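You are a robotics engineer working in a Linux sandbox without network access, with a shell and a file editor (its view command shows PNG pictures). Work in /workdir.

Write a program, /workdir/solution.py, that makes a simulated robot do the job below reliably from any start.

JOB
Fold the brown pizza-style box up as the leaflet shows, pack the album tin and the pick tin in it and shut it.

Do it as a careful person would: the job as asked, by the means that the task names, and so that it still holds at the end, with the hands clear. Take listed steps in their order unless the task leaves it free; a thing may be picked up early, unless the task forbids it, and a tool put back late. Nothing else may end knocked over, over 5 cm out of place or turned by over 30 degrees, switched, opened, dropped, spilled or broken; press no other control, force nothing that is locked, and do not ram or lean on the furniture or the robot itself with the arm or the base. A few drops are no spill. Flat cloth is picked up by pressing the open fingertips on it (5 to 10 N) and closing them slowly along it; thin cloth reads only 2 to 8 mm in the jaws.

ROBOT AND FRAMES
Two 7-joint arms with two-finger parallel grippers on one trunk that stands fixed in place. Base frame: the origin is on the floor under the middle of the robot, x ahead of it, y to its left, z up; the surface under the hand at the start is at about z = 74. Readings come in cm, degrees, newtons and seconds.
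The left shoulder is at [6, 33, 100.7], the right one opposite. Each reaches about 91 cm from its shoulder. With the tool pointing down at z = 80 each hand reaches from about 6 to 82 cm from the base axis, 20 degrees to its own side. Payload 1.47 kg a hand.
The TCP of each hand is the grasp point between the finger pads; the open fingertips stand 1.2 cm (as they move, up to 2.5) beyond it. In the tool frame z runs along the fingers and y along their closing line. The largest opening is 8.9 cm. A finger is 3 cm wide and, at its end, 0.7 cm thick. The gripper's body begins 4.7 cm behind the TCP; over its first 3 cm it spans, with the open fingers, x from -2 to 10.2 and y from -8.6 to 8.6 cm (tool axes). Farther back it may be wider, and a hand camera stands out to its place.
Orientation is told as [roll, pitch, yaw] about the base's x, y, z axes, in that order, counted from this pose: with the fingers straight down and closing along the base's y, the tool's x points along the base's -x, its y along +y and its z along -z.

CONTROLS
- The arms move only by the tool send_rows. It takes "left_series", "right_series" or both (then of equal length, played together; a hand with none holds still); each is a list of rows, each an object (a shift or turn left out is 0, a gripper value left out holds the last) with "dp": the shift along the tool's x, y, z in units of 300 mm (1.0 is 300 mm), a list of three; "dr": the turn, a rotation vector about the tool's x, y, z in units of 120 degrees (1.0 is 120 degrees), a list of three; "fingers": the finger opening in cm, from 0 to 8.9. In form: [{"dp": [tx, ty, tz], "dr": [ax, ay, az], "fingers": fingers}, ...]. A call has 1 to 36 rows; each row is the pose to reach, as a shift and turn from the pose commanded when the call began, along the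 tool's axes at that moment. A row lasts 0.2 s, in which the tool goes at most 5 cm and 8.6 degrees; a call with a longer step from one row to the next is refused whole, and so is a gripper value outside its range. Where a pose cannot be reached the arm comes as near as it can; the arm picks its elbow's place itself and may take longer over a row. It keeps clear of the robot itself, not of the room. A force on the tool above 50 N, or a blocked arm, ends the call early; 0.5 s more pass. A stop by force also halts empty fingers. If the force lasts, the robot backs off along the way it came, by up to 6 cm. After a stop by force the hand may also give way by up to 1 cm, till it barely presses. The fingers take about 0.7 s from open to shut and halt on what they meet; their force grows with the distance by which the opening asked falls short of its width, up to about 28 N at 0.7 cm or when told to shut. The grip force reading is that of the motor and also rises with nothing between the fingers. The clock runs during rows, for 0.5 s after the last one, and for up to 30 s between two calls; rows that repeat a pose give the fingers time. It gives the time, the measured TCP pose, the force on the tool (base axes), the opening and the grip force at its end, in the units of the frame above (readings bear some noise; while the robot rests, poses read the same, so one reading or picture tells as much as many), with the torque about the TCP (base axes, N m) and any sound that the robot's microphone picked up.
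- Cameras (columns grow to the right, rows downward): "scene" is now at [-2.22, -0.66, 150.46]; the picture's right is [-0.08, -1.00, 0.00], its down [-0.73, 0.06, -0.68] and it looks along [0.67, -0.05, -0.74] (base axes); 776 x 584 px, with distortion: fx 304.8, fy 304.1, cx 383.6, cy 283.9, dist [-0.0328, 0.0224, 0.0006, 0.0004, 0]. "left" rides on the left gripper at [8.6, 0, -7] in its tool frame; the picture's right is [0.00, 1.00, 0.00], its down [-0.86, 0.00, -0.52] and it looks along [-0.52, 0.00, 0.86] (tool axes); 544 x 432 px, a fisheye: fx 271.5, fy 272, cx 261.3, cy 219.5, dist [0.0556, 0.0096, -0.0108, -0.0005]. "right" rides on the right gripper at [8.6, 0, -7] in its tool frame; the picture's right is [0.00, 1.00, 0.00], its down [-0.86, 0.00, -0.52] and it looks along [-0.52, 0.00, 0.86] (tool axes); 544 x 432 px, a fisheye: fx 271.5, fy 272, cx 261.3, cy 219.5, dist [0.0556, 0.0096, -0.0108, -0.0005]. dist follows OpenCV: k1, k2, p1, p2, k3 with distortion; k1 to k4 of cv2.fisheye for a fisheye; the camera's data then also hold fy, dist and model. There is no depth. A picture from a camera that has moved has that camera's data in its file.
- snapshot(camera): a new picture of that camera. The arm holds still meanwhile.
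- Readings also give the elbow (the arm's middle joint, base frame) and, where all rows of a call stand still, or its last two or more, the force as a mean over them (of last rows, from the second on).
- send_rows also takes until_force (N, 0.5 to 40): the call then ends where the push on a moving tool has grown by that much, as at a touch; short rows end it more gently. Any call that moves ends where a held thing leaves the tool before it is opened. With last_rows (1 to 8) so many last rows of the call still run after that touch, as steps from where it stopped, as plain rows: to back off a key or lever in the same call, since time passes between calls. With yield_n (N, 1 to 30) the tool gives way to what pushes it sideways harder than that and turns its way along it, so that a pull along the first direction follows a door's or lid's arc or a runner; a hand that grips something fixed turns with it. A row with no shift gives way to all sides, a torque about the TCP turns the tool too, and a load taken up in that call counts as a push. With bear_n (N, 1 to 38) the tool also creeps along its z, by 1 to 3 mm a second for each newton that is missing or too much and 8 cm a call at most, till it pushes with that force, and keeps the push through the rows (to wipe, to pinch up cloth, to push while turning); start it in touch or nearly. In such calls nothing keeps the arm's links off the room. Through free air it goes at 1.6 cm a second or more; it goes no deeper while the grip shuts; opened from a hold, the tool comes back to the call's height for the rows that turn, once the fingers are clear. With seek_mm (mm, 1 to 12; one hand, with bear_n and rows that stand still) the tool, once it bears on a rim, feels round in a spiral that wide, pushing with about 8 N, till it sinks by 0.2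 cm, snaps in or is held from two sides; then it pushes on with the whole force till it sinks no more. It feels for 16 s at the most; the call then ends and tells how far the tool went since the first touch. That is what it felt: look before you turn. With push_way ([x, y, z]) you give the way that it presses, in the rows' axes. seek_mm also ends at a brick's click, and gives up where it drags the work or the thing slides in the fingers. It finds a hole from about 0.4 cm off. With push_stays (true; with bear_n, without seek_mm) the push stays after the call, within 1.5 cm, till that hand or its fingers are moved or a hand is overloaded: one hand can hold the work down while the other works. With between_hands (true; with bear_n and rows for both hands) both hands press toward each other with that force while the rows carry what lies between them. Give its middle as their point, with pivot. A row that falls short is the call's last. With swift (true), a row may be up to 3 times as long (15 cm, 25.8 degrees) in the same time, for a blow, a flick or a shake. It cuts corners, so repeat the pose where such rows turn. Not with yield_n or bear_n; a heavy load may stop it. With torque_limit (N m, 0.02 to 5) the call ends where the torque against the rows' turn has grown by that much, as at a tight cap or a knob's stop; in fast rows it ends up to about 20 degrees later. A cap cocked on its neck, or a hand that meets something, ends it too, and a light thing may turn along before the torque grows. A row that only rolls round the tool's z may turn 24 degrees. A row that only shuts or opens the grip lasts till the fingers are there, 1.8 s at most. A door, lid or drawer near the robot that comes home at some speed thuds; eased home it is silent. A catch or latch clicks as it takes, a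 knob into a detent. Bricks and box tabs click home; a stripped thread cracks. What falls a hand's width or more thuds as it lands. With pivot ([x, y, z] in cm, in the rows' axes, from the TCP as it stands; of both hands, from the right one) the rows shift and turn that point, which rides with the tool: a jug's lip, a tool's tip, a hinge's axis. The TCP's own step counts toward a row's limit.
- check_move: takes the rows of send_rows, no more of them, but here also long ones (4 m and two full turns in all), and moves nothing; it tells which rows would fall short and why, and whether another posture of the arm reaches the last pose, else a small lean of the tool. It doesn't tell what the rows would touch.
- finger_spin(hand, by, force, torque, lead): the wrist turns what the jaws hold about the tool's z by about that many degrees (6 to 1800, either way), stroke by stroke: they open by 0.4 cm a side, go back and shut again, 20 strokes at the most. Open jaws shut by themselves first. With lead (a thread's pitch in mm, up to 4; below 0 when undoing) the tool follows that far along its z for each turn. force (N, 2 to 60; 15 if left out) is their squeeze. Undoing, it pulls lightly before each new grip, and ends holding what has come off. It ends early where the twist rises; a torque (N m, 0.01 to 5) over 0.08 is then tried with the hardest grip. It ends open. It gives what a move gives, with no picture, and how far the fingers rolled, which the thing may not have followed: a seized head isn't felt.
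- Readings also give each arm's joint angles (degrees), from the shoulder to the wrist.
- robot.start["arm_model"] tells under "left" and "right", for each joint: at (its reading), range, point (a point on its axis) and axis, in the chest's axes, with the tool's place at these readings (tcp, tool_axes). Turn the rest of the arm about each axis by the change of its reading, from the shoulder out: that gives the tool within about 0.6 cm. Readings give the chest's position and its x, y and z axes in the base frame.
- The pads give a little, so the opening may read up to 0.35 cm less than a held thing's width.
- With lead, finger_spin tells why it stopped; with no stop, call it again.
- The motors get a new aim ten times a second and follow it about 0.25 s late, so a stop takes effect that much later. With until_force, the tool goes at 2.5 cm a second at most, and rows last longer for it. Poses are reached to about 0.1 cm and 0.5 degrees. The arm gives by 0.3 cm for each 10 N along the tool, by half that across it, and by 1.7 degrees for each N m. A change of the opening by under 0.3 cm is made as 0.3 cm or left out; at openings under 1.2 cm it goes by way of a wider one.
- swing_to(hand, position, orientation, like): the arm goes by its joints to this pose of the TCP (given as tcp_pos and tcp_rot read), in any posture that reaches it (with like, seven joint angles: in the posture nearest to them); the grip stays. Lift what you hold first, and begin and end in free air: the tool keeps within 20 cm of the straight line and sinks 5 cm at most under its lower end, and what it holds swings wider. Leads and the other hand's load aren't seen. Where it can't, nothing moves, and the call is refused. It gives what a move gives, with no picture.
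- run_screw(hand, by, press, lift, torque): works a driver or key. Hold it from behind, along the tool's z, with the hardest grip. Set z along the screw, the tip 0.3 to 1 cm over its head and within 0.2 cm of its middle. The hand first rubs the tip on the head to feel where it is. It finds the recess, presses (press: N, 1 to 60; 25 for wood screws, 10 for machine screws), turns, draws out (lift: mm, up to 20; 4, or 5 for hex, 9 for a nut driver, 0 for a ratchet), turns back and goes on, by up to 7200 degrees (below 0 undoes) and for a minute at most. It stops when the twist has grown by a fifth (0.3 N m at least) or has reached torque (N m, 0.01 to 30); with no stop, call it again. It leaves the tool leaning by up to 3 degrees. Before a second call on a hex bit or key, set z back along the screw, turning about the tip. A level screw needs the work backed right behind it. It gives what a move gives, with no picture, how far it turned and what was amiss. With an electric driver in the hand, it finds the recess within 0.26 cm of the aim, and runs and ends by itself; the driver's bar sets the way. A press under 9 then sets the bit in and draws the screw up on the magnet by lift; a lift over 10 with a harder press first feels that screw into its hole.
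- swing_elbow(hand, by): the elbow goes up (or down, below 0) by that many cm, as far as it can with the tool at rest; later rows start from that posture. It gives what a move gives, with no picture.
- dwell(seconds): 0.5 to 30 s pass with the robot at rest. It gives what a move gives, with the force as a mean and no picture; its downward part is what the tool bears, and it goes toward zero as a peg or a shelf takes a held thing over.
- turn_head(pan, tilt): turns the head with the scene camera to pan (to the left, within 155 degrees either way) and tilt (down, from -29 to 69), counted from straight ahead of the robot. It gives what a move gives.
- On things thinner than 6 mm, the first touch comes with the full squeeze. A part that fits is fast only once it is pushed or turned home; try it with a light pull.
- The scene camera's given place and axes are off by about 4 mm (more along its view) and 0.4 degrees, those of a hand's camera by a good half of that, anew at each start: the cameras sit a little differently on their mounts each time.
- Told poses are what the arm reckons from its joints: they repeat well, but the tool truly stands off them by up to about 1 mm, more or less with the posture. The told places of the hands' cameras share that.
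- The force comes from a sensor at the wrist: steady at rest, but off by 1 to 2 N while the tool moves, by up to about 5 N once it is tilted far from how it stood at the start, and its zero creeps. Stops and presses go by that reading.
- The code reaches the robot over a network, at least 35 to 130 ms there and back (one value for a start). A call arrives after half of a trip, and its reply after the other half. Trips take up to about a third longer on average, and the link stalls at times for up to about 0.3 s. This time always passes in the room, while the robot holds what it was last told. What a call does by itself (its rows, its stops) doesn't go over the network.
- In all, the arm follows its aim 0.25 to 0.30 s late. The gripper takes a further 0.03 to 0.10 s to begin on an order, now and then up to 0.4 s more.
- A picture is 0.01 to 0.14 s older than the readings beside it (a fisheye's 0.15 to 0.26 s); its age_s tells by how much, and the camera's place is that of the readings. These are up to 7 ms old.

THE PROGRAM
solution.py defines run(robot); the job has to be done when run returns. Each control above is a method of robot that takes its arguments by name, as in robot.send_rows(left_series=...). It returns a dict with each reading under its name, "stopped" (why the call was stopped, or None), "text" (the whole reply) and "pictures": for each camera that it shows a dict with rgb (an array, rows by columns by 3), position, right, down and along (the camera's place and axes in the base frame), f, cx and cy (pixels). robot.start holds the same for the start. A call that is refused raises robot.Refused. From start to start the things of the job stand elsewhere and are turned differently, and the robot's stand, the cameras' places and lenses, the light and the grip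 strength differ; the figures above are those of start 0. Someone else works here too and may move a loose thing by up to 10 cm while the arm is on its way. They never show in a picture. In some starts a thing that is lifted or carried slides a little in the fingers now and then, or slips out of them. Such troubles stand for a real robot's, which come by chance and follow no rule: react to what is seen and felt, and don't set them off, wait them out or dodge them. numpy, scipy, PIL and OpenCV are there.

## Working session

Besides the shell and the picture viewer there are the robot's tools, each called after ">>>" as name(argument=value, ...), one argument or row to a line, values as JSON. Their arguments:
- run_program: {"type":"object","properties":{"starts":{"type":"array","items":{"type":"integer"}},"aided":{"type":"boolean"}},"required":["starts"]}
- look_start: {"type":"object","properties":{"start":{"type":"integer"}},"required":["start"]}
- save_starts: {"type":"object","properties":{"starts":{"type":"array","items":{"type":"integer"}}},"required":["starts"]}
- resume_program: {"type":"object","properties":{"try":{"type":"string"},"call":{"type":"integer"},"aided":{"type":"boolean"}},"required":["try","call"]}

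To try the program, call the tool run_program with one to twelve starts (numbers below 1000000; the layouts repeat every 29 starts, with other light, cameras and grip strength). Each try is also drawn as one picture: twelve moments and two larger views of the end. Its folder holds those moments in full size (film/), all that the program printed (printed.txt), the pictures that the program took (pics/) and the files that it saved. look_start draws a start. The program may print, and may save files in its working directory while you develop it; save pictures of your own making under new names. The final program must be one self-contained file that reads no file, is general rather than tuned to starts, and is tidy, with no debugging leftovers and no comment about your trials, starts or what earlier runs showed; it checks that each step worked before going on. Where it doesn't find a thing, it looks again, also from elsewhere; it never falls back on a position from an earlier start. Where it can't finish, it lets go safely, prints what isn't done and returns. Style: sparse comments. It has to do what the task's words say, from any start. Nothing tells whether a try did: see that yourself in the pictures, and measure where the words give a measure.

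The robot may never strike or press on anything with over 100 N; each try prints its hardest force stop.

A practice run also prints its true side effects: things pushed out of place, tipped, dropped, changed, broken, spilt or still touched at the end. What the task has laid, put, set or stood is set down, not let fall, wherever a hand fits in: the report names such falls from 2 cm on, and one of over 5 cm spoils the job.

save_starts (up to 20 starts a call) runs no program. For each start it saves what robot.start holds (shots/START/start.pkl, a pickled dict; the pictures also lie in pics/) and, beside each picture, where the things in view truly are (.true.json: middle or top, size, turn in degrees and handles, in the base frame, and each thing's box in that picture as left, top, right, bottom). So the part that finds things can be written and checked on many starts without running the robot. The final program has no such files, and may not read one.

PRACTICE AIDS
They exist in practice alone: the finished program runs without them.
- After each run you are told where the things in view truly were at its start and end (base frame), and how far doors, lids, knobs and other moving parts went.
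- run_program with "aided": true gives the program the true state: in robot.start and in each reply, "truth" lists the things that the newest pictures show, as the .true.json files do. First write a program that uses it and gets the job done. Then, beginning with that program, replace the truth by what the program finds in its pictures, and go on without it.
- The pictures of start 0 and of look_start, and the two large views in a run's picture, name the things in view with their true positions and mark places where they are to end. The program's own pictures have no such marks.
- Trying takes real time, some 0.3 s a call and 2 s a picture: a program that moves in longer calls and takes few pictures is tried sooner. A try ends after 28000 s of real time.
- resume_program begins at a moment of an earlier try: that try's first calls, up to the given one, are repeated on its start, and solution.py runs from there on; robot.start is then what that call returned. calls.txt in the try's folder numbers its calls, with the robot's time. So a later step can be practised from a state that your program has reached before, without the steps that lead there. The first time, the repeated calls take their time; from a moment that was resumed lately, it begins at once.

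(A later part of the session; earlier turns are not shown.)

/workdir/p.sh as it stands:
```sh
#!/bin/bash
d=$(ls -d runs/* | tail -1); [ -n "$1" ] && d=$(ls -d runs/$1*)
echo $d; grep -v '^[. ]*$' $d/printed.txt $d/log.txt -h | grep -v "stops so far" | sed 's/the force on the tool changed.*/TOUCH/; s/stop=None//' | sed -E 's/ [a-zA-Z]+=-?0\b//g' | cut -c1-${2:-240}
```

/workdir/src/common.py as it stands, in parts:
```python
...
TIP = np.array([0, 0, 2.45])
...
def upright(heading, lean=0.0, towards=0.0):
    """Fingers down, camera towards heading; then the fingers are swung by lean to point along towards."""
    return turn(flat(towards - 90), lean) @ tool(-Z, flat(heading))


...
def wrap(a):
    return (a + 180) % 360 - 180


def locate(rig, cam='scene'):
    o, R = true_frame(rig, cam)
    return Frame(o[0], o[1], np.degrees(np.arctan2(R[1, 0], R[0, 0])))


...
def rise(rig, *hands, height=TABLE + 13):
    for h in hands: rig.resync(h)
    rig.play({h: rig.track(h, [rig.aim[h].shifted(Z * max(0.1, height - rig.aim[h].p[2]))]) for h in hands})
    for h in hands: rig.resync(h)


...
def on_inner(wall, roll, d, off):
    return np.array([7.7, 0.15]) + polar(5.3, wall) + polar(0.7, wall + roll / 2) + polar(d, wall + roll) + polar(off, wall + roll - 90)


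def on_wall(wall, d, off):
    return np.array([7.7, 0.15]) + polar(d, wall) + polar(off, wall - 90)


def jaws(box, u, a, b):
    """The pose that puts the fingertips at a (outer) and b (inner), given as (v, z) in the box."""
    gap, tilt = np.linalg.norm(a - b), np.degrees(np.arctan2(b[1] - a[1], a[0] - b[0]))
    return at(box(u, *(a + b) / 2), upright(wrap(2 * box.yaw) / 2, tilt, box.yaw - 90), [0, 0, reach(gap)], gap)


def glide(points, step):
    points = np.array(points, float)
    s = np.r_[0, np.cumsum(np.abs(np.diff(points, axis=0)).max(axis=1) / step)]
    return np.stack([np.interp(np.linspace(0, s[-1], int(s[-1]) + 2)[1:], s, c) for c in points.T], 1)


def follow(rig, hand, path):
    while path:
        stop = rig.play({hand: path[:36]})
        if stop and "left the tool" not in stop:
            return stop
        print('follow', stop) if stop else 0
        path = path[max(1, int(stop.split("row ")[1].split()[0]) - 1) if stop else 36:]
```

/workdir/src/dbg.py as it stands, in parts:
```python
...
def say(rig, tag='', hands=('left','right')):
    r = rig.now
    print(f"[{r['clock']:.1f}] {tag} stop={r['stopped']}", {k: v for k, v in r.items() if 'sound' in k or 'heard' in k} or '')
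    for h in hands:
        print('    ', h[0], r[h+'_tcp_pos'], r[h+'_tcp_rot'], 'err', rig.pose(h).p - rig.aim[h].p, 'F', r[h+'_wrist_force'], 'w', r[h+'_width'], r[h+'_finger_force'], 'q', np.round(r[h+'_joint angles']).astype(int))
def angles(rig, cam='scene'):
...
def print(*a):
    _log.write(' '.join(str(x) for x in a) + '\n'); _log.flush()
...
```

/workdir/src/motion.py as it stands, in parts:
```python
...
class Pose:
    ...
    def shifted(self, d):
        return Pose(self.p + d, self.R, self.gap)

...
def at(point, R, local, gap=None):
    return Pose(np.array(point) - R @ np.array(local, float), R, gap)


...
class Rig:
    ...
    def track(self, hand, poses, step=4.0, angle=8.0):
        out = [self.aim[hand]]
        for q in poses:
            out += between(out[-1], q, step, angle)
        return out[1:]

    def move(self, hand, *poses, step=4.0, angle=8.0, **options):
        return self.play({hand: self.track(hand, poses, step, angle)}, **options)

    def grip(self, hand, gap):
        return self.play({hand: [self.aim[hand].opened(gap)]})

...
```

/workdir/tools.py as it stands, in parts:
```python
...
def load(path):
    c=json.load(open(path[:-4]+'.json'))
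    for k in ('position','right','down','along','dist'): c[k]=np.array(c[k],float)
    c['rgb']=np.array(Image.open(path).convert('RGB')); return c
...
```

```bash
cd /workdir; ./p.sh 024; ./p.sh 023 | tail -40; ls runs/024_start0 runs/024_start0/pics; tail -12 runs/024_start0/calls.txt; cat mont.py; cat tools.py
```

```text
runs/024_start0
   TRUTH BOX [46.2, -11.3, 74.1] -3.0 t0 FW=91 IW=6 WT=87 lbe=82 lfe=106 ls=90 rbe=88 rfe=113 rs=90
[254.0] roll [7.85 3.15 3.79 4.8 ]  
     r [45.8, -17.85, 80.39] [-22.5, 0.2, 176.9] err [0.   0.14 0.24] F [-3.4, -1.3, 9.1] w 4.45 3.9 q [ 13   7   1 141  43  32 -20]
   TRUTH BOX [46.2, -11.3, 74.1] -3.0 t0 FW=91 IW=10 WT=86 lbe=82 lfe=106 ls=90 rbe=88 rfe=113 rs=91
follow stopped in row 4 (right hand): the held thing left the tool; the commanded pose is now the measured one
[256.5] roll [7.85 2.95 4.47 3.35]  
     r [45.85, -17.77, 79.56] [-6.6, -0.1, 176.6] err [ 0.04 -0.03 -0.03] F [1.4, -2.2, -0.6] w 3.37 2.3 q [ 22   8  -2 140  13  30  12]
   TRUTH BOX [46.2, -11.3, 74.1] -3.0 t0 FW=89 IW=40 WT=91 lbe=82 lfe=90 ls=89 rbe=88 rfe=90 rs=89
[258.0] roll [7.85 2.45 5.67 2.33]  
     r [45.87, -17.97, 79.32] [2.7, 0.1, 176.4] err [ 0.07 -0.05  0.41] F [-3.0, -4.3, 8.2] w 2.31 4.8 q [ 27  10  -5 137  -3  34  28]
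   TRUTH BOX [46.2, -11.3, 74.1] -3.0 t0 FW=90 IW=55 WT=98 lbe=82 lfe=90 ls=90 rbe=88 rfe=90 rs=90
[259.5] roll [7.85 2.25 6.25 2.09]  
     r [45.87, -18.02, 79.26] [4.5, 0.3, 176.5] err [0.08 0.06 0.57] F [-2.3, -3.3, 10.0] w 2.18 17.6 q [ 28  11  -6 136  -5  35  30]
   TRUTH BOX [46.2, -11.3, 74.1] -3.0 t0 FW=90 IW=61 WT=97 lbe=82 lfe=90 ls=90 rbe=88 rfe=90 rs=90
[260.6] roll [7.85 2.05 6.85 2.05]  
     r [45.89, -18.31, 79.25] [-0.4, 0.1, 176.8] err [0.13 0.33 0.68] F [-2.7, 2.3, 11.8] w 1.87 20.9 q [ 25  10  -4 138   2  32  22]
   TRUTH BOX [46.2, -11.3, 74.1] -3.0 t0 FW=89 IW=65 WT=95 lbe=82 lfe=90 ls=90 rbe=88 rfe=90 rs=90
[261.4] squeezed  
     r [45.9, -18.31, 79.25] [-0.4, 0.1, 176.8] err [0.14 0.33 0.68] F [-2.8, 2.2, 12.2] w 1.87 19.9 q [ 24  10  -4 138   2  32  22]
   TRUTH BOX [46.2, -11.3, 74.1] -3.0 t0 FW=89 IW=65 WT=95 lbe=82 lfe=90 ls=90 rbe=88 rfe=90 rs=90
   TRUTH BOX [46.2, -11.3, 74.1] -3.0 t0 FW=88 IW=52 WT=95 lbe=82 lfe=90 ls=90 rbe=88 rfe=90 rs=90
   TRUTH BOX [46.3, -12.6, 74.1] -3.0 t0 FW=52 IW=34 WT=62 lbe=82 lfe=84 ls=80 rbe=88 rfe=88 rs=80
runs/023_start0
   TRUTH BOX [46.1, -11.2, 74.1] -3.0 t0 IW=1 WT=59 lbe=82 lfe=83 ls=79 rbe=88 rfe=89 rs=75
[221.7] under  
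     r [36.67, -25.1, 73.1] [-0.1, -40.2, 80.3] err [-0.09  0.03 -0.03] F [0.0, -0.7, -0.4] w 0.0 22.7 q [ -5  12   0 155  80  40  20]
30 [ 0.1 -2.9 -0.1] 
   TRUTH BOX [46.2, -11.3, 74.4] -3.0 t2 BW=2 FW=28 IW=1 WT=59 lbe=82 lfe=83 ls=79 rbe=88 rfe=89 rs=75
60 [ 0.1 -4.3 -2.8] 
   TRUTH BOX [46.2, -11.3, 74.4] -3.0 t2 BW=2 FW=52 IW=1 WT=59 lbe=82 lfe=83 ls=79 rbe=88 rfe=89 rs=75
80 [-0.9 -4.2 -2.6] 
   TRUTH BOX [46.2, -11.2, 74.3] -3.0 t2 BW=2 FW=76 IW=1 WT=59 lbe=82 lfe=86 ls=78 rbe=88 rfe=89 rs=75
90 [-1.3 -4.9 -2.3] 
   TRUTH BOX [46.1, -11.2, 74.3] -3.0 t1 BW=1 FW=86 IW=1 WT=56 lbe=82 lfe=96 ls=78 rbe=88 rfe=98 rs=75
[227.1] top  
     r [36.84, -21.4, 79.0] [0.0, -39.8, 80.2] err [-0.11 -0.11 -0.08] F [-1.3, -4.9, -2.3] w 0.0 22.3 q [  0  -3   4 159  75  40  37]
   TRUTH BOX [46.2, -11.2, 74.1] -3.0 t0 FW=46 IW=1 WT=55 lbe=82 lfe=83 ls=78 rbe=88 rfe=90 rs=75
   TRUTH BOX [46.2, -11.2, 74.1] -3.0 t0 FW=46 IW=1 WT=55 lbe=82 lfe=83 ls=78 rbe=88 rfe=90 rs=75
[242.0] roll [10.8   1.8   5.75  9.01]  
     r [45.58, -20.49, 80.13] [-54.9, -0.2, 176.8] err [-0.06 -0.    0.01] F [0.4, -1.0, 0.1] w 8.77 0.1 q [ -2  17  -4 138  71  61 -60]
   TRUTH BOX [46.2, -11.3, 74.1] -3.0 t0 FW=46 IW=2 WT=61 lbe=82 lfe=83 ls=78 rbe=88 rfe=90 rs=75
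[243.6] roll [ 9.53  3.71  4.48 10.92]  
     r [45.69, -19.23, 81.97] [-54.8, -0.2, 176.7] err [-0.03 -0.02 -0.06] F [-0.5, -2.0, -1.2] w 8.81 0.7 q [ -1  13  -3 139  71  60 -57]
   TRUTH BOX [46.2, -11.3, 74.1] -3.0 t0 FW=64 IW=1 WT=61 lbe=82 lfe=83 ls=78 rbe=88 rfe=90 rs=75
[245.0] roll [ 8.    4.34  2.95 11.55]  
     r [45.78, -17.79, 82.63] [-54.6, -0.2, 176.7] err [-0.03 -0.1  -0.04] F [0.4, -3.8, -2.3] w 8.84 2.9 q [  0  12  -2 139  72  59 -55]
   TRUTH BOX [46.2, -11.3, 74.1] -3.0 t0 FW=85 IW=1 WT=56 lbe=82 lfe=95 ls=77 rbe=88 rfe=97 rs=75
[247.0] roll [8.   4.34 4.67 9.09]  
     r [45.68, -19.3, 81.97] [-55.1, 0.1, 176.5] err [-0.04 -0.05  0.04] F [0.0, -3.4, 1.3] w 5.81 1.0 q [ -1  13  -3 139  72  61 -58]
   TRUTH BOX [46.2, -11.3, 74.1] -3.0 t0 FW=87 IW=1 WT=53 lbe=82 lfe=96 ls=78 rbe=88 rfe=98 rs=75
[248.7] roll [7.85 3.95 4.06 7.36]  
     r [45.69, -18.69, 81.37] [-42.3, -0.1, 176.6] err [-0.06 -0.04  0.04] F [0.6, -2.9, 1.6] w 5.0 0.1 q [  4   9  -1 140  65  48 -46]
   TRUTH BOX [46.2, -11.3, 74.1] -3.0 t0 FW=90 IW=2 WT=62 lbe=82 lfe=103 ls=80 rbe=88 rfe=106 rs=78
[250.6] roll [7.85 3.55 3.71 6.09]  
     r [45.75, -18.14, 80.92] [-31.7, -0.1, 176.7] err [-0.03  0.03  0.14] F [0.4, -1.4, 4.2] w 4.76 1.5 q [  9   7   1 141  56  38 -34]
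   TRUTH BOX [46.2, -11.3, 74.1] -3.0 t0 FW=91 IW=6 WT=74 lbe=82 lfe=107 ls=85 rbe=88 rfe=113 rs=84
[252.4] roll [7.85 3.15 3.79 4.8 ] stop=stopped in row 4 (right hand): the held thing left the tool; the commanded pose is now the measured one 
     r [45.77, -17.91, 80.59] [-22.5, 0.1, 176.9] err [0. 0. 0.] F [0.6, -2.0, 2.8] w 4.49 0.3 q [ 14   6   1 142  43  32 -19]
   TRUTH BOX [46.2, -11.3, 74.1] -3.0 t0 FW=91 IW=6 WT=87 lbe=82 lfe=106 ls=90 rbe=88 rfe=113 rs=90
runs/024_start0:
calls.txt
film
film.png
log.txt
pics
printed.txt
solution.py

runs/024_start0/pics:
196_left.json
196_left.png
198_left.json
198_left.png
201_left.json
201_left.png
203_left.json
203_left.png
205_left.json
205_left.png
207_left.json
207_left.png
209_left.json
209_left.png
211_left.json
211_left.png
213_right.json
213_right.png
166 258.0 s send_rows
167 258.0 s snapshot
168 259.5 s send_rows
169 259.6 s snapshot
170 260.6 s send_rows
171 260.6 s snapshot
172 261.4 s send_rows
173 261.4 s snapshot
174 262.8 s send_rows
175 262.9 s snapshot
176 264.0 s send_rows
177 264.1 s snapshot
import sys
from PIL import Image, ImageDraw
def mont(files,out,cols=2,scale=1.5,rot=0):
    ims=[Image.open(f).convert('RGB') for f in files]
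    ims=[im.rotate(rot) for im in ims]
    w=int(544*scale);h=int(432*scale)
    W=Image.new('RGB',(w*cols,h*((len(ims)+cols-1)//cols)))
    for i,(im,f) in enumerate(zip(ims,files)):
        s=min(w/im.width,h/im.height)
        im=im.resize((int(im.width*s),int(im.height*s)),Image.LANCZOS)
        ImageDraw.Draw(im).text((3,3),f.split('/')[-1],fill=(255,0,0))
        W.paste(im,(w*(i%cols),h*(i//cols)))
    W.save(out)
if __name__=='__main__':
    mont(sys.argv[4:],sys.argv[1],int(sys.argv[2]),float(sys.argv[3]))
import numpy as np, cv2, json
from PIL import Image
def load(path):
    c=json.load(open(path[:-4]+'.json'))
    for k in ('position','right','down','along','dist'): c[k]=np.array(c[k],float)
    c['rgb']=np.array(Image.open(path).convert('RGB')); return c
def project(c,P):
    d=np.asarray(P,float)-c['position']
    x,y,z=d@c['right'],d@c['down'],d@c['along']; k=c['dist']
    if c['model']=='fisheye':
        r=np.hypot(x,y)+1e-9; t=np.arctan2(r,z); t2=t*t
        s=t*(1+t2*(k[0]+t2*(k[1]+t2*(k[2]+t2*k[3]))))/r
        a,b=x*s,y*s
    else:
        x,y=x/z,y/z; r2=x*x+y*y; s=1+r2*(k[0]+r2*(k[1]+r2*k[4]))
        a=x*s+2*k[2]*x*y+k[3]*(r2+2*x*x); b=y*s+k[2]*(r2+2*y*y)+2*k[3]*x*y
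    return np.stack([c['cx']+c['f']*a,c['cy']+c['fy']*b],-1)
def rect(c,o,ex,ey,xr,yr,res):
    xs=np.arange(xr[0],xr[1],1/res)+.5/res; ys=np.arange(yr[0],yr[1],1/res)+.5/res
    X,Y=np.meshgrid(xs,ys)
    P=np.array(o)+X[...,None]*np.array(ex)+Y[...,None]*np.array(ey)
    uv=project(c,P).astype(np.float32)
    return cv2.remap(c['rgb'],uv[...,0],uv[...,1],cv2.INTER_CUBIC)
def grid(im,xr,yr,res,step=1,lab=2):
    im=im.copy(); ov=im.copy()
    for x in np.arange(np.ceil(xr[0]),xr[1],step):
        i=int(round((x-xr[0])*res)); cv2.line(ov,(i,0),(i,im.shape[0]),(0,0,255) if x%5 else (255,0,0),1)
    for y in np.arange(np.ceil(yr[0]),yr[1],step):
        i=int(round((y-yr[0])*res)); cv2.line(ov,(0,i),(im.shape[1],i),(0,0,255) if y%5 else (255,0,0),1)
    im=cv2.addWeighted(im,.75,ov,.25,0)
    for x in np.arange(np.ceil(xr[0]),xr[1],step):
        if x%lab==0: cv2.putText(im,f'{x:.0f}',(int((x-xr[0])*res)-6,12),0,.4,(255,0,0),1)
    for y in np.arange(np.ceil(yr[0]),yr[1],step):
        if y%lab==0: cv2.putText(im,f'{y:.0f}',(0,int((y-yr[0])*res)+4),0,.4,(255,0,0),1)
    return im
```

```bash
cd /workdir; python3 mont.py v.png 2 1.4 runs/024_start0/pics/{201,203,207,209}_left.png
```

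```text
(no output)
```

View /workdir/v.png

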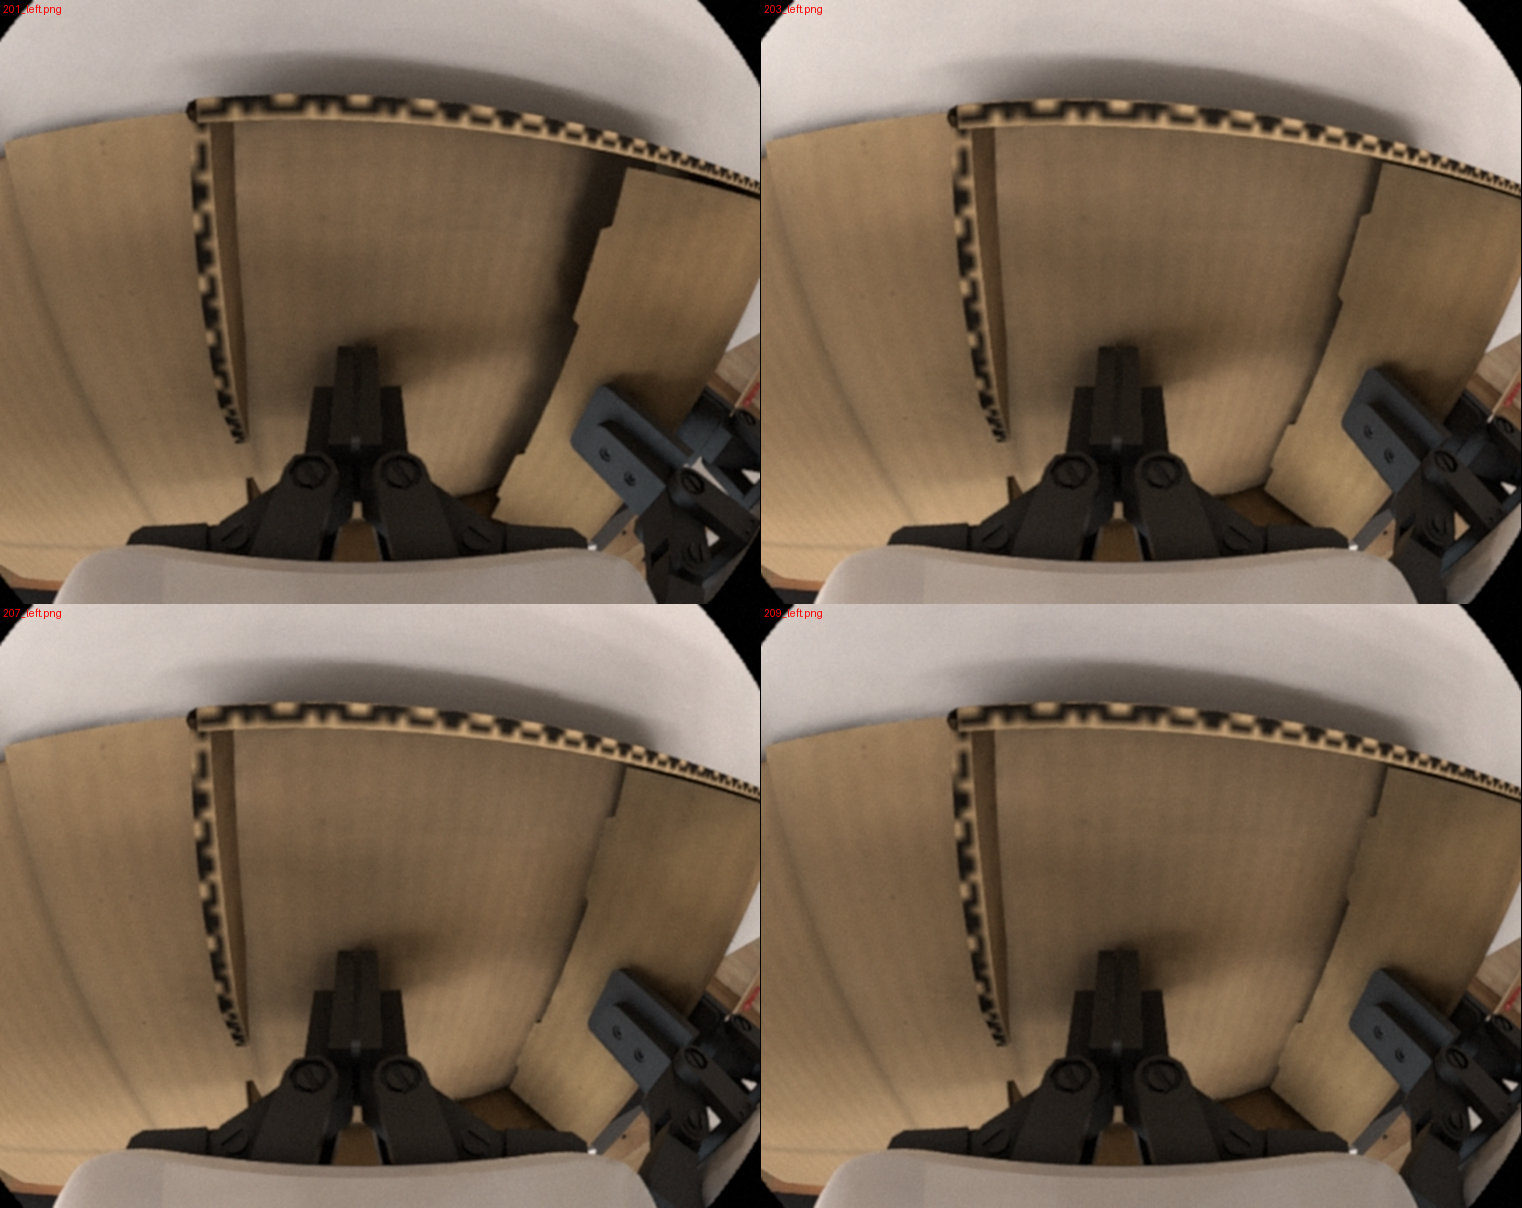

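```bash
cd /workdir; cat > e4.py <<'E'

def run(robot):
    rig = Rig(robot)
    box = locate(rig, 'left')
    steps = [np.r_[on_wall(90, da, 0.15), on_inner(90, roll, db, 0.15)] for roll, da, db in [(100, 3.2, 3.5), (110, 3, 3.8), (125, 2.6, 4.1), (135, 2.2, 4.3), (145, 1.6, 4.5), (150, 1.3, 4.6), (155, 1.1, 4.6), (160, 1.0, 4.6), (170, 0.8, 4.6), (180, 0.7, 4.6)]]
    for a, b in zip(steps, steps[1:]):
        if follow(rig, 'right', [jaws(box, 0, p[:2], p[2:]) for p in glide([a, b], 0.4)]): return
        say(rig, f'roll {b}', ['right']); angles(rig, 'left')
    rig.grip('right', 0); say(rig, 'squeezed', ['right']); angles(rig, 'left')
    for k in range(3):
        rig.move('right', rig.aim['right'].shifted(Z * 0.3)); say(rig, 'up', ['right']); angles(rig, 'left')
    print(rig.now['text'][:1500])
    rig.grip('right', 3); angles(rig, 'left')
    rise(rig, 'right', 'left'); angles(rig, 'right')
E
cat src/motion.py src/dbg.py src/common.py e4.py > solution.py; python3 - <<'E'
import json,glob
f=sorted(glob.glob('/workdir/shots/0/**/*scene.true.json',recursive=True))[0]
T=json.load(open(f))
T=T['things'] if isinstance(T,dict) else T
for t in T:
    if 'box' in t['name']: print({k:v for k,v in t.items() if k!='box'})
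E
```

```text
{'name': 'brown pizza-style box', 'centre': [61.2, -7.5, 74.1], 'size': [18.3, 15.3, 0.3], 'yaw': -179.0, 'tilt': 0, 'foot_top_z': [74.0, 74.3]}
{'name': 'brown pizza-style box inside', 'top': [61.2, -7.6, 74.3], 'size': [15.6, 11.6], 'yaw': -179.0}
{'name': 'brown pizza-style box right lid wing', 'centre': [50.7, -28.1, 74.1], 'handles': [[49.0, -29.3, 74.1]], 'moves': 'turns', 'axis': [-0.01, 1.0, 0.0], 'pivot': [52.7, -27.7, 74.1], 'now': 0.0, 'shut_open': [90.0, 0.0]}
{'name': 'brown pizza-style box right back ear', 'centre': [49.5, -17.9, 74.1], 'handles': [[49.9, -20.1, 74.1]], 'moves': 'turns', 'axis': [-1.0, -0.01, 0.0], 'pivot': [49.4, -14.9, 74.1], 'now': 0.0, 'shut_open': [90.0, 0.0]}
{'name': 'brown pizza-style box right front ear', 'centre': [49.2, 2.6, 74.1], 'handles': [[49.6, 4.9, 74.1]], 'moves': 'turns', 'axis': [1.0, 0.01, 0.0], 'pivot': [49.2, -0.3, 74.1], 'now': -0.0, 'shut_open': [90.0, 0.0]}
{'name': 'brown pizza-style box lid', 'centre': [61.4, -27.6, 74.1], 'moves': 'turns', 'axis': [-1.0, -0.01, 0.0], 'pivot': [61.3, -20.4, 74.1], 'now': 0.0, 'shut_open': [90.0, 0.0]}
{'name': 'brown pizza-style box inner wall', 'centre': [61.0, 8.8, 74.1], 'handles': [[60.9, 10.6, 74.1]], 'moves': 'turns', 'axis': [1.0, 0.01, 0.0], 'pivot': [61.0, 6.2, 74.1], 'now': -0.0, 'shut_open': [90.0, 0.0]}
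{'name': 'brown pizza-style box wall top', 'centre': [61.0, 5.8, 74.1], 'moves': 'turns', 'axis': [1.0, 0.01, 0.0], 'pivot': [61.0, 5.5, 74.1], 'now': -0.0, 'shut_open': [90.0, 0.0]}
{'name': 'brown pizza-style box lid flap', 'centre': [61.5, -36.9, 74.1], 'handles': [[61.6, -38.4, 74.1]], 'moves': 'turns', 'axis': [-1.0, -0.01, 0.0], 'pivot': [61.5, -34.7, 74.1], 'now': 0.0, 'shut_open': [90.0, 0.0]}
{'name': 'brown pizza-style box front wall', 'centre': [61.0, 2.9, 74.1], 'moves': 'turns', 'axis': [1.0, 0.01, 0.0], 'pivot': [61.1, 0.2, 74.1], 'now': -0.0, 'shut_open': [90.0, 0.0]}
{'name': 'brown pizza-style box back wall', 'centre': [61.3, -17.8, 74.1], 'moves': 'turns', 'axis': [-1.0, -0.01, 0.0], 'pivot': [61.3, -15.1, 74.1], 'now': -0.0, 'shut_open': [90.0, 0.0]}
{'name': 'brown pizza-style box right side', 'centre': [49.3, -7.6, 74.1], 'moves': 'turns', 'axis': [-0.01, 1.0, 0.0], 'pivot': [52.0, -7.6, 74.1], 'now': -0.0, 'shut_open': [90.0, 0.0]}
{'name': 'brown pizza-style box left lid wing', 'centre': [72.1, -27.8, 74.1], 'handles': [[73.8, -29.0, 74.1]], 'moves': 'turns', 'axis': [0.01, -1.0, 0.0], 'pivot': [70.1, -27.5, 74.1], 'now': 0.0, 'shut_open': [90.0, 0.0]}
{'name': 'brown pizza-style box left front ear', 'centre': [72.8, 2.9, 74.1], 'handles': [[71.8, 5.2, 74.1]], 'moves': 'turns', 'axis': [1.0, 0.01, 0.0], 'pivot': [72.9, 0.0, 74.1], 'now': -0.0, 'shut_open': [90.0, 0.0]}
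```

>>> resume_program(
  try="023_start0",
  call=159,
  aided=true,
)

```text
start 0: the program ran to its end; ended at 271 s after 32 calls; force stops 0; side effects: mailer front is still touched; mailer inner is still touched; picture: runs/025_start0/film.png
truly, at the start (base frame, cm): brown pizza-style box middle [61.2, -7.5, 74.1], turned -179.0 degrees; album tin middle [82.6, 0.3, 74.9], turned -102.0 degrees; brown pizza-style box inside top [61.2, -7.6, 74.3], turned -179.0 degrees; pick tin middle [81.2, -20.4, 74.8], turned 120.0 degrees; brown pizza-style box right lid wing middle [50.7, -28.1, 74.1], turned to 0.0 degrees (shut 90.0, open 0.0); brown pizza-style box right back ear middle [49.5, -17.9, 74.1], turned to 0.0 degrees (shut 90.0, open 0.0); brown pizza-style box right front ear middle [49.2, 2.6, 74.1], turned to -0.0 degrees (shut 90.0, open 0.0); brown pizza-style box lid middle [61.4, -27.6, 74.1], turned to 0.0 degrees (shut 90.0, open 0.0); brown pizza-style box inner wall middle [61.0, 8.8, 74.1], turned to -0.0 degrees (shut 90.0, open 0.0); brown pizza-style box wall top middle [61.0, 5.8, 74.1], turned to -0.0 degrees (shut 90.0, open 0.0); brown pizza-style box lid flap middle [61.5, -36.9, 74.1], turned to 0.0 degrees (shut 90.0, open 0.0); brown pizza-style box front wall middle [61.0, 2.9, 74.1], turned to -0.0 degrees (shut 90.0, open 0.0); brown pizza-style box back wall middle [61.3, -17.8, 74.1], turned to -0.0 degrees (shut 90.0, open 0.0); brown pizza-style box right side middle [49.3, -7.6, 74.1], turned to -0.0 degrees (shut 90.0, open 0.0); brown pizza-style box left lid wing middle [72.1, -27.8, 74.1], turned to 0.0 degrees (shut 90.0, open 0.0); brown pizza-style box left front ear middle [72.8, 2.9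, 74.1], turned to -0.0 degrees (shut 90.0, open 0.0)
truly, at the end (base frame, cm): brown pizza-style box middle [46.1, -12.9, 80.2], turned -3.0 degrees; brown pizza-style box inside top [46.1, -12.7, 80.3], turned -3.0 degrees; pick tin middle [81.2, -20.4, 74.8], turned 120.0 degrees; brown pizza-style box wall top middle [45.7, -19.1, 87.2], turned to 82.4 degrees (shut 90.0, open 0.0); brown pizza-style box inner wall middle [45.8, -17.3, 85.0], turned to 54.1 degrees (shut 90.0, open 0.0); brown pizza-style box front wall middle [45.7, -19.9, 84.6], turned to 87.4 degrees (shut 90.0, open 0.0); brown pizza-style box right front ear middle [51.9, -19.8, 84.6], turned to 89.4 degrees (shut 90.0, open 0.0); brown pizza-style box right back ear middle [52.8, -5.5, 81.2], turned to 87.8 degrees (shut 90.0, open 0.0); brown pizza-style box left back ear middle [40.2, -4.4, 81.1], turned to 81.6 degrees (shut 90.0, open 0.0); brown pizza-style box back wall middle [46.7, -2.9, 78.0], turned to 1.5 degrees (shut 90.0, open 0.0); brown pizza-style box right side middle [55.3, -12.9, 82.8], turned to 88.7 degrees (shut 90.0, open 0.0); brown pizza-style box left side middle [36.9, -11.8, 82.8], turned to 88.7 degrees (shut 90.0, open 0.0); brown pizza-style box lid middle [47.2, 6.7, 76.2], turned to 1.6 degrees (shut 90.0, open 0.0); brown pizza-style box right lid wing middle [57.9, 6.4, 76.1], turned to 0.3 degrees (shut 90.0, open 0.0); brown pizza-style box left lid wing middle [36.5, 7.7, 76.1], turned to 0.3 degrees (shut 90.0, open 0.0); brown pizza-style box lid flap middle [47.8, 15.9, 74.5], turned to 0.4 degrees (shut 90.0, open 0.0)
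truly, parts that move: brown pizza-style box right lid wing turns from 90 (shut) to 0 (open) degrees: 0 at the start, 0 to 0.3 on the way, 0.3 at the end; brown pizza-style box right back ear turns from 90 (shut) to 0 (open) degrees: 0 at the start, 0 to 88 on the way, 87.8 at the end; brown pizza-style box right front ear turns from 90 (shut) to 0 (open) degrees: -0 at the start, -0 to 112.7 on the way, 89.4 at the end; brown pizza-style box lid turns from 90 (shut) to 0 (open) degrees: 0 at the start, -0.2 to 1.6 on the way, 1.6 at the end; brown pizza-style box inner wall turns from 90 (shut) to 0 (open) degrees: -0 at the start, -0 to 78.2 on the way, 54.1 at the end; brown pizza-style box wall top turns from 90 (shut) to 0 (open) degrees: -0 at the start, -0 to 96.6 on the way, 82.4 at the end; brown pizza-style box lid flap turns from 90 (shut) to 0 (open) degrees: 0 at the start, 0 to 0.4 on the way, 0.4 at the end; brown pizza-style box front wall turns from 90 (shut) to 0 (open) degrees: -0 at the start, -0 to 91 on the way, 87.4 at the end
```

```bash
cd /workdir; ./p.sh
```

```text
runs/025_start0
   TRUTH BOX [46.2, -11.3, 74.1] -3.0 t0 FW=91 IW=6 WT=87 lbe=82 lfe=106 ls=90 rbe=88 rfe=113 rs=90
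[253.4] roll [7.85 3.15 3.5  4.69]  
     r [45.8, -17.65, 80.45] [-19.9, -0.1, 176.8] err [-0.01  0.09  0.34] F [-4.3, -2.0, 10.8] w 4.62 3.3 q [ 15   7   1 141  38  31 -14]
   TRUTH BOX [46.2, -11.3, 74.1] -3.0 t0 FW=91 IW=12 WT=85 lbe=82 lfe=106 ls=90 rbe=88 rfe=113 rs=91
[254.8] roll [7.85 2.75 3.63 3.54]  
     r [45.86, -17.2, 80.55] [-11.9, 0.0, 176.8] err [0.03 0.27 1.08] F [-11.6, -3.8, 26.0] w 4.76 17.0 q [ 19   7  -1 140  22  30   3]
   TRUTH BOX [46.2, -11.3, 74.1] -3.0 t0 FW=91 IW=18 WT=83 lbe=82 lfe=106 ls=91 rbe=88 rfe=112 rs=92
[255.9] roll [7.85 2.35 3.91 2.78]  
     r [45.88, -17.25, 80.3] [-7.0, 0.2, 176.9] err [0.05 0.18 1.35] F [-9.8, -5.1, 27.3] w 4.35 12.5 q [ 22   8  -2 139  13  31  12]
   TRUTH BOX [46.2, -11.3, 74.1] -3.0 t0 FW=91 IW=57 WT=59 lbe=82 lfe=105 ls=91 rbe=88 rfe=108 rs=92
follow stopped in row 2 (right hand): the held thing left the tool; the commanded pose is now the measured one
[258.1] roll [7.85 1.75 4.33 2.06]  
     r [45.84, -17.64, 78.38] [-4.9, 0.0, 176.5] err [ 0.02 -0.05  0.04] F [1.1, -2.4, -0.2] w 3.47 1.8 q [ 23  10  -3 139  11  28  14]
   TRUTH BOX [46.2, -11.3, 74.1] -3.0 t0 FW=89 IW=50 WT=93 lbe=82 ls=90 rbe=88 rfe=90 rs=90
[259.4] roll [7.85 1.45 4.59 1.72]  
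     r [45.85, -17.74, 78.23] [-4.8, 0.1, 176.6] err [ 0.03 -0.02  0.19] F [-0.1, -2.8, 3.9] w 3.23 2.4 q [ 23  11  -3 140  11  28  14]
   TRUTH BOX [46.2, -11.3, 74.1] -3.0 t0 FW=89 IW=52 WT=94 lbe=82 ls=90 rbe=88 rfe=90 rs=90
[260.8] roll [7.85 1.25 4.94 1.5 ]  
     r [45.88, -17.91, 78.07] [-4.8, 0.1, 176.6] err [ 0.08 -0.02  0.23] F [0.0, -2.7, 4.3] w 2.96 2.0 q [ 23  11  -3 140  11  28  14]
   TRUTH BOX [46.2, -11.3, 74.1] -3.0 t0 FW=89 IW=55 WT=96 lbe=82 ls=90 rbe=88 rfe=90 rs=90
[262.1] roll [7.85 1.15 5.3  1.3 ]  
     r [45.85, -18.0, 77.92] [-3.4, 0.2, 176.6] err [0.05 0.01 0.2 ] F [-0.7, -3.9, 4.7] w 2.55 3.6 q [ 24  11  -4 139   8  28  16]
   TRUTH BOX [46.2, -11.3, 74.1] -3.0 t0 FW=89 IW=60 WT=97 lbe=82 ls=90 rbe=88 rfe=90 rs=90
[263.8] roll [7.85 0.95 6.06 1.01]  
     r [45.88, -18.09, 77.92] [-2.3, 0.3, 176.6] err [0.1  0.23 0.41] F [-2.6, -0.6, 7.9] w 2.31 16.5 q [ 25  11  -5 139   6  28  18]
   TRUTH BOX [46.2, -11.3, 74.1] -3.0 t0 FW=89 IW=65 WT=96 lbe=82 ls=90 rbe=88 rfe=90 rs=90
[264.9] roll [7.85 0.85 6.85 0.85]  
     r [45.91, -18.08, 77.94] [-1.3, 0.3, 176.8] err [0.15 0.56 0.57] F [-1.5, 5.2, 7.6] w 2.31 27.5 q [ 25  12  -5 139   4  29  20]
   TRUTH BOX [46.2, -11.3, 74.1] -3.0 t0 FW=89 IW=65 WT=95 lbe=82 ls=90 rbe=88 rfe=90 rs=90
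[265.7] squeezed  
     r [45.92, -18.1, 77.94] [-1.3, 0.3, 176.8] err [0.16 0.54 0.57] F [-1.4, 4.8, 7.8] w 2.31 26.4 q [ 25  12  -5 139   4  29  20]
   TRUTH BOX [46.2, -11.3, 74.1] -3.0 t0 FW=89 IW=66 WT=95 lbe=82 ls=90 rbe=88 rfe=90 rs=90
[266.5] up  
     r [45.91, -18.12, 77.94] [-1.2, 0.3, 176.8] err [0.15 0.52 0.27] F [2.0, 4.4, 2.3] w 2.28 26.4 q [ 26  12  -5 139   4  29  20]
   TRUTH BOX [46.2, -11.3, 74.1] -3.0 t0 FW=89 IW=66 WT=94 lbe=82 ls=90 rbe=88 rfe=90 rs=90
[267.3] up  
     r [45.81, -18.23, 77.99] [-1.0, 0.3, 176.6] err [0.05 0.41 0.02] F [2.6, 4.5, -0.1] w 2.28 25.7 q [ 26  11  -5 139   4  29  21]
   TRUTH BOX [46.2, -11.4, 74.2] -3.0 t0 FW=89 IW=67 WT=94 lbe=82 ls=90 rbe=88 rfe=90 rs=90
[268.4] up  
     r [45.77, -18.37, 78.21] [-0.7, 0.2, 176.5] err [ 0.01  0.27 -0.06] F [1.4, 3.4, -0.1] w 2.07 26.0 q [ 26  11  -6 139   3  30  21]
   TRUTH BOX [46.1, -11.5, 74.3] -3.0 t1 BW=1 FW=89 IW=78 WT=86 lbe=82 ls=90 rbe=88 rfe=90 rs=90
clock: 268.4
left_tcp_pos: [47.33, -6.93, 76.75]
left_tcp_rot: [15.8, 0.4, 179.7]
left_wrist_force: [-1.2, -1.6, 14.0]
left_still pressing with: 15
left_wrist_torque: [-0.17, 0.02, 0.02]
left_width: 0.0
left_finger_force: 22.5
left_joint angles: [-8.8, 48.8, 53.2, 111.3, -46.0, 33.7, 68.1]
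left_elbow: [30.51, 32.6, 117.59]
right_tcp_pos: [45.77, -18.37, 78.21]
right_tcp_rot: [-0.7, 0.2, 176.5]
right_wrist_force: [1.4, 3.4, -0.1]
right_wrist_torque: [0.64, -0.14, -0.08]
right_width: 2.07
right_finger_force: 26.0
right_joint angles: [25.8, 10.8, -5.6, 139.0, 3.3, 29.8, 21.0]
right_elbow: [15.8, -28.79, 128.51]
right joints allow a turn about the tool's z of: [160.0, -240.0]
chest position: [-0.01, 0.02, 100.67]
chest axes: [[1.0, 0.0, 0.0002], [0.0, 1.0, -0.0001], [-0.0002, 0.0001, 1.0]]
head pan, tilt: [-4.7, 47.5]
   TRUTH BOX [46.1, -11.5, 74.1] -3.0 t0 FW=89 IW=68 WT=89 lbe=82 ls=89 rbe=88 rfe=90 rs=89
   TRUTH BOX [46.1, -12.9, 80.2] -3.0 t13 BW=2 FW=87 IW=54 LID=2 WT=82 lbe=82 ls=89 rbe=88 rfe=89 rs=89
```

```bash
cd /workdir; grep -n "26[3-6]\." runs/025_start0/calls.txt; cat > e4.py <<'E'

def run(robot):
    rig = Rig(robot)
    box = locate(rig, 'left')
    rig.aim['right'].gap = 0
    for tilt in (4, 8, 12, 4, 0, 4, 8, 0, 5, 0):
        q = at(box(0, 7.2 - 0.25, 1.3), upright(wrap(2 * box.yaw) / 2, tilt, box.yaw - 90), TIP, 0)
        follow(rig, 'right', rig.track('right', [q], angle=2.5)); say(rig, f'tilt {tilt}', ['right']); angles(rig, 'left')
    rig.grip('right', 3); angles(rig, 'left')
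    rise(rig, 'right', 'left'); angles(rig, 'right')
E
cat src/motion.py src/dbg.py src/common.py e4.py > solution.py
```

```text
176:176 263.8 s send_rows
177:177 263.9 s snapshot
178:178 264.9 s send_rows
179:179 264.9 s snapshot
180:180 265.7 s send_rows
181:181 265.7 s snapshot
182:182 266.5 s send_rows
183:183 266.6 s snapshot
```

>>> resume_program(
  try="025_start0",
  call=177,
  aided=true,
)

```text
start 0: the program ran to its end; ended at 279 s after 25 calls; force stops 0; side effects: mailer front is still touched; mailer inner is still touched; picture: runs/026_start0/film.png
truly, at the start (base frame, cm): brown pizza-style box middle [61.2, -7.5, 74.1], turned -179.0 degrees; album tin middle [82.6, 0.3, 74.9], turned -102.0 degrees; brown pizza-style box inside top [61.2, -7.6, 74.3], turned -179.0 degrees; pick tin middle [81.2, -20.4, 74.8], turned 120.0 degrees; brown pizza-style box right lid wing middle [50.7, -28.1, 74.1], turned to 0.0 degrees (shut 90.0, open 0.0); brown pizza-style box right back ear middle [49.5, -17.9, 74.1], turned to 0.0 degrees (shut 90.0, open 0.0); brown pizza-style box right front ear middle [49.2, 2.6, 74.1], turned to -0.0 degrees (shut 90.0, open 0.0); brown pizza-style box lid middle [61.4, -27.6, 74.1], turned to 0.0 degrees (shut 90.0, open 0.0); brown pizza-style box inner wall middle [61.0, 8.8, 74.1], turned to -0.0 degrees (shut 90.0, open 0.0); brown pizza-style box wall top middle [61.0, 5.8, 74.1], turned to -0.0 degrees (shut 90.0, open 0.0); brown pizza-style box lid flap middle [61.5, -36.9, 74.1], turned to 0.0 degrees (shut 90.0, open 0.0); brown pizza-style box front wall middle [61.0, 2.9, 74.1], turned to -0.0 degrees (shut 90.0, open 0.0); brown pizza-style box back wall middle [61.3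, -17.8, 74.1], turned to -0.0 degrees (shut 90.0, open 0.0); brown pizza-style box right side middle [49.3, -7.6, 74.1], turned to -0.0 degrees (shut 90.0, open 0.0); brown pizza-style box left lid wing middle [72.1, -27.8, 74.1], turned to 0.0 degrees (shut 90.0, open 0.0); brown pizza-style box left front ear middle [72.8, 2.9, 74.1], turned to -0.0 degrees (shut 90.0, open 0.0)
truly, at the end (base frame, cm): brown pizza-style box middle [46.1, -12.4, 80.4], turned -3.0 degrees; brown pizza-style box inside top [46.1, -12.2, 80.5], turned -3.0 degrees; pick tin middle [81.2, -20.4, 74.8], turned 120.0 degrees; brown pizza-style box wall top middle [45.8, -18.5, 87.4], turned to 86.1 degrees (shut 90.0, open 0.0); brown pizza-style box inner wall middle [45.9, -17.1, 84.9], turned to 59.0 degrees (shut 90.0, open 0.0); brown pizza-style box front wall middle [45.7, -19.3, 84.8], turned to 87.9 degrees (shut 90.0, open 0.0); brown pizza-style box right front ear middle [52.0, -19.3, 84.8], turned to 89.5 degrees (shut 90.0, open 0.0); brown pizza-style box right back ear middle [52.8, -4.9, 81.4], turned to 87.8 degrees (shut 90.0, open 0.0); brown pizza-style box left back ear middle [40.3, -3.9, 81.3], turned to 81.6 degrees (shut 90.0, open 0.0); brown pizza-style box back wall middle [46.7, -2.4, 78.1], turned to 1.3 degrees (shut 90.0, open 0.0); brown pizza-style box right side middle [55.3, -12.3, 83.0], turned to 89.2 degrees (shut 90.0, open 0.0); brown pizza-style box left side middle [37.0, -11.3, 83.0], turned to 89.2 degrees (shut 90.0, open 0.0); brown pizza-style box lid middle [47.2, 7.2, 76.3], turned to 1.3 degrees (shut 90.0, open 0.0); brown pizza-style box right lid wing middle [58.0, 7.0, 76.2], turned to 0.3 degrees (shut 90.0, open 0.0); brown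 pizza-style box left lid wing middle [36.6, 8.2, 76.2], turned to 0.3 degrees (shut 90.0, open 0.0); brown pizza-style box lid flap middle [47.8, 16.4, 74.6], turned to 0.4 degrees (shut 90.0, open 0.0)
truly, parts that move: brown pizza-style box right lid wing turns from 90 (shut) to 0 (open) degrees: 0 at the start, 0 to 0.3 on the way, 0.3 at the end; brown pizza-style box right back ear turns from 90 (shut) to 0 (open) degrees: 0 at the start, 0 to 88 on the way, 87.8 at the end; brown pizza-style box right front ear turns from 90 (shut) to 0 (open) degrees: -0 at the start, -0 to 112.7 on the way, 89.5 at the end; brown pizza-style box lid turns from 90 (shut) to 0 (open) degrees: 0 at the start, -0.1 to 1.3 on the way, 1.3 at the end; brown pizza-style box inner wall turns from 90 (shut) to 0 (open) degrees: -0 at the start, -0 to 69.7 on the way, 59 at the end; brown pizza-style box wall top turns from 90 (shut) to 0 (open) degrees: -0 at the start, -0 to 96.6 on the way, 86.1 at the end; brown pizza-style box lid flap turns from 90 (shut) to 0 (open) degrees: 0 at the start, 0 to 0.4 on the way, 0.4 at the end; brown pizza-style box front wall turns from 90 (shut) to 0 (open) degrees: -0 at the start, -0 to 91 on the way, 87.9 at the end
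```

```bash
cd /workdir; ./p.sh
```

```text
runs/026_start0
   TRUTH BOX [46.2, -11.3, 74.1] -3.0 t0 FW=89 IW=65 WT=96 lbe=82 ls=90 rbe=88 rfe=90 rs=90
[264.7] tilt 4  
     r [45.87, -18.17, 77.9] [-3.9, 0.2, 176.8] err [0.1  0.24 0.16] F [-0.7, 3.8, 9.1] w 2.31 16.5 q [ 23  11  -4 140   9  28  15]
   TRUTH BOX [46.2, -11.3, 74.1] -3.0 t0 FW=89 IW=65 WT=95 lbe=82 ls=90 rbe=88 rfe=90 rs=90
[265.8] tilt 8  
     r [45.88, -18.33, 77.83] [-7.5, 0.0, 176.8] err [0.12 0.25 0.1 ] F [-0.2, 4.0, 7.5] w 2.31 16.1 q [ 20  11  -2 140  16  27   8]
   TRUTH BOX [46.2, -11.3, 74.1] -3.0 t0 FW=89 IW=66 WT=95 lbe=82 ls=90 rbe=88 rfe=90 rs=90
[266.8] tilt 12  
     r [45.85, -18.53, 77.71] [-11.9, 0.3, 176.8] err [0.1  0.22 0.01] F [-0.3, 3.5, 8.9] w 2.31 16.7 q [ 16  11   1 141  26  26  -2]
   TRUTH BOX [46.2, -11.3, 74.1] -3.0 t0 FW=89 IW=66 WT=94 lbe=82 ls=90 rbe=88 rfe=90 rs=90
[268.2] tilt 4  
     r [45.89, -18.25, 77.89] [-4.4, 0.0, 176.8] err [0.12 0.16 0.15] F [-0.5, 3.4, 8.5] w 2.28 15.5 q [ 23  11  -3 140  10  28  14]
   TRUTH BOX [46.2, -11.3, 74.1] -3.0 t0 FW=89 IW=67 WT=94 lbe=82 ls=90 rbe=88 rfe=90 rs=90
[269.2] tilt 0  
     r [45.89, -18.11, 77.94] [-0.6, 0.1, 176.8] err [0.11 0.13 0.19] F [-0.8, 1.7, 9.7] w 2.28 16.2 q [ 26  12  -5 138   3  30  21]
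   TRUTH BOX [46.2, -11.3, 74.1] -3.0 t0 FW=89 IW=67 WT=94 lbe=82 ls=90 rbe=88 rfe=90 rs=90
[270.2] tilt 4  
     r [45.9, -18.23, 77.86] [-3.7, -0.1, 176.7] err [0.13 0.18 0.12] F [-1.0, 2.0, 9.2] w 2.28 15.6 q [ 23  11  -4 139   9  28  15]
   TRUTH BOX [46.2, -11.3, 74.1] -3.0 t0 FW=89 IW=68 WT=93 lbe=82 ls=90 rbe=88 rfe=90 rs=90
[271.4] tilt 8  
     r [45.89, -18.4, 77.78] [-7.7, 0.0, 176.8] err [0.13 0.18 0.05] F [-0.6, 3.3, 8.4] w 2.28 14.9 q [ 20  11  -1 140  17  27   7]
   TRUTH BOX [46.2, -11.3, 74.1] -3.0 t0 FW=89 IW=68 WT=93 lbe=82 ls=90 rbe=88 rfe=90 rs=90
[272.8] tilt 0  
     r [45.91, -18.12, 77.93] [-0.5, 0.1, 176.8] err [0.13 0.12 0.18] F [0.8, 1.0, 7.9] w 2.28 15.9 q [ 26  12  -5 138   3  30  21]
   TRUTH BOX [46.2, -11.3, 74.1] -3.0 t0 FW=89 IW=69 WT=93 lbe=82 ls=89 rbe=88 rfe=90 rs=89
[273.8] tilt 5  
     r [45.92, -18.29, 77.82] [-4.6, 0.0, 176.8] err [0.15 0.16 0.08] F [2.2, 3.1, 6.3] w 2.28 15.3 q [ 22  11  -3 140  10  28  13]
   TRUTH BOX [46.2, -11.3, 74.1] -3.0 t0 FW=89 IW=70 WT=92 lbe=82 ls=89 rbe=88 rfe=90 rs=89
[274.8] tilt 0  
     r [45.91, -18.15, 77.91] [-0.5, 0.2, 176.7] err [0.13 0.09 0.16] F [1.4, 1.1, 7.7] w 2.28 15.1 q [ 26  12  -5 138   3  30  21]
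   TRUTH BOX [46.2, -11.3, 74.1] -3.0 t0 FW=89 IW=70 WT=92 lbe=82 ls=89 rbe=88 rfe=90 rs=89
   TRUTH BOX [46.2, -11.3, 74.1] -3.0 t0 FW=89 IW=64 WT=92 lbe=82 ls=89 rbe=88 rfe=90 rs=89
   TRUTH BOX [46.1, -12.4, 80.4] -3.0 t13 BW=1 FW=88 IW=59 LID=1 WT=86 lbe=82 ls=89 rbe=88 rfe=90 rs=89
```

```bash
cd /workdir; cat > e4.py <<'E'

def run(robot):
    rig = Rig(robot)
    box = locate(rig, 'left')
    for tilt, z in ((-2, 1.3), (12, 1.3), (-2, 1.3), (12, 1.3), (-2, 1.3), (10, 1.5), (-2, 1.6), (8, 1.7), (0, 1.7), (0, 2.2), (0, 2.7), (0, 1.5)):
        q = at(box(0, 7.85 - rig.now['right_width'] / 2, z), upright(wrap(2 * box.yaw) / 2, tilt, box.yaw - 90), TIP, 0)
        follow(rig, 'right', rig.track('right', [q], angle=4)); say(rig, f'tilt {tilt} {z}', ['right']); angles(rig, 'left')
    rig.grip('right', 3); angles(rig, 'left')
E
cat src/motion.py src/dbg.py src/common.py e4.py > solution.py
```

```text
(no output)
```

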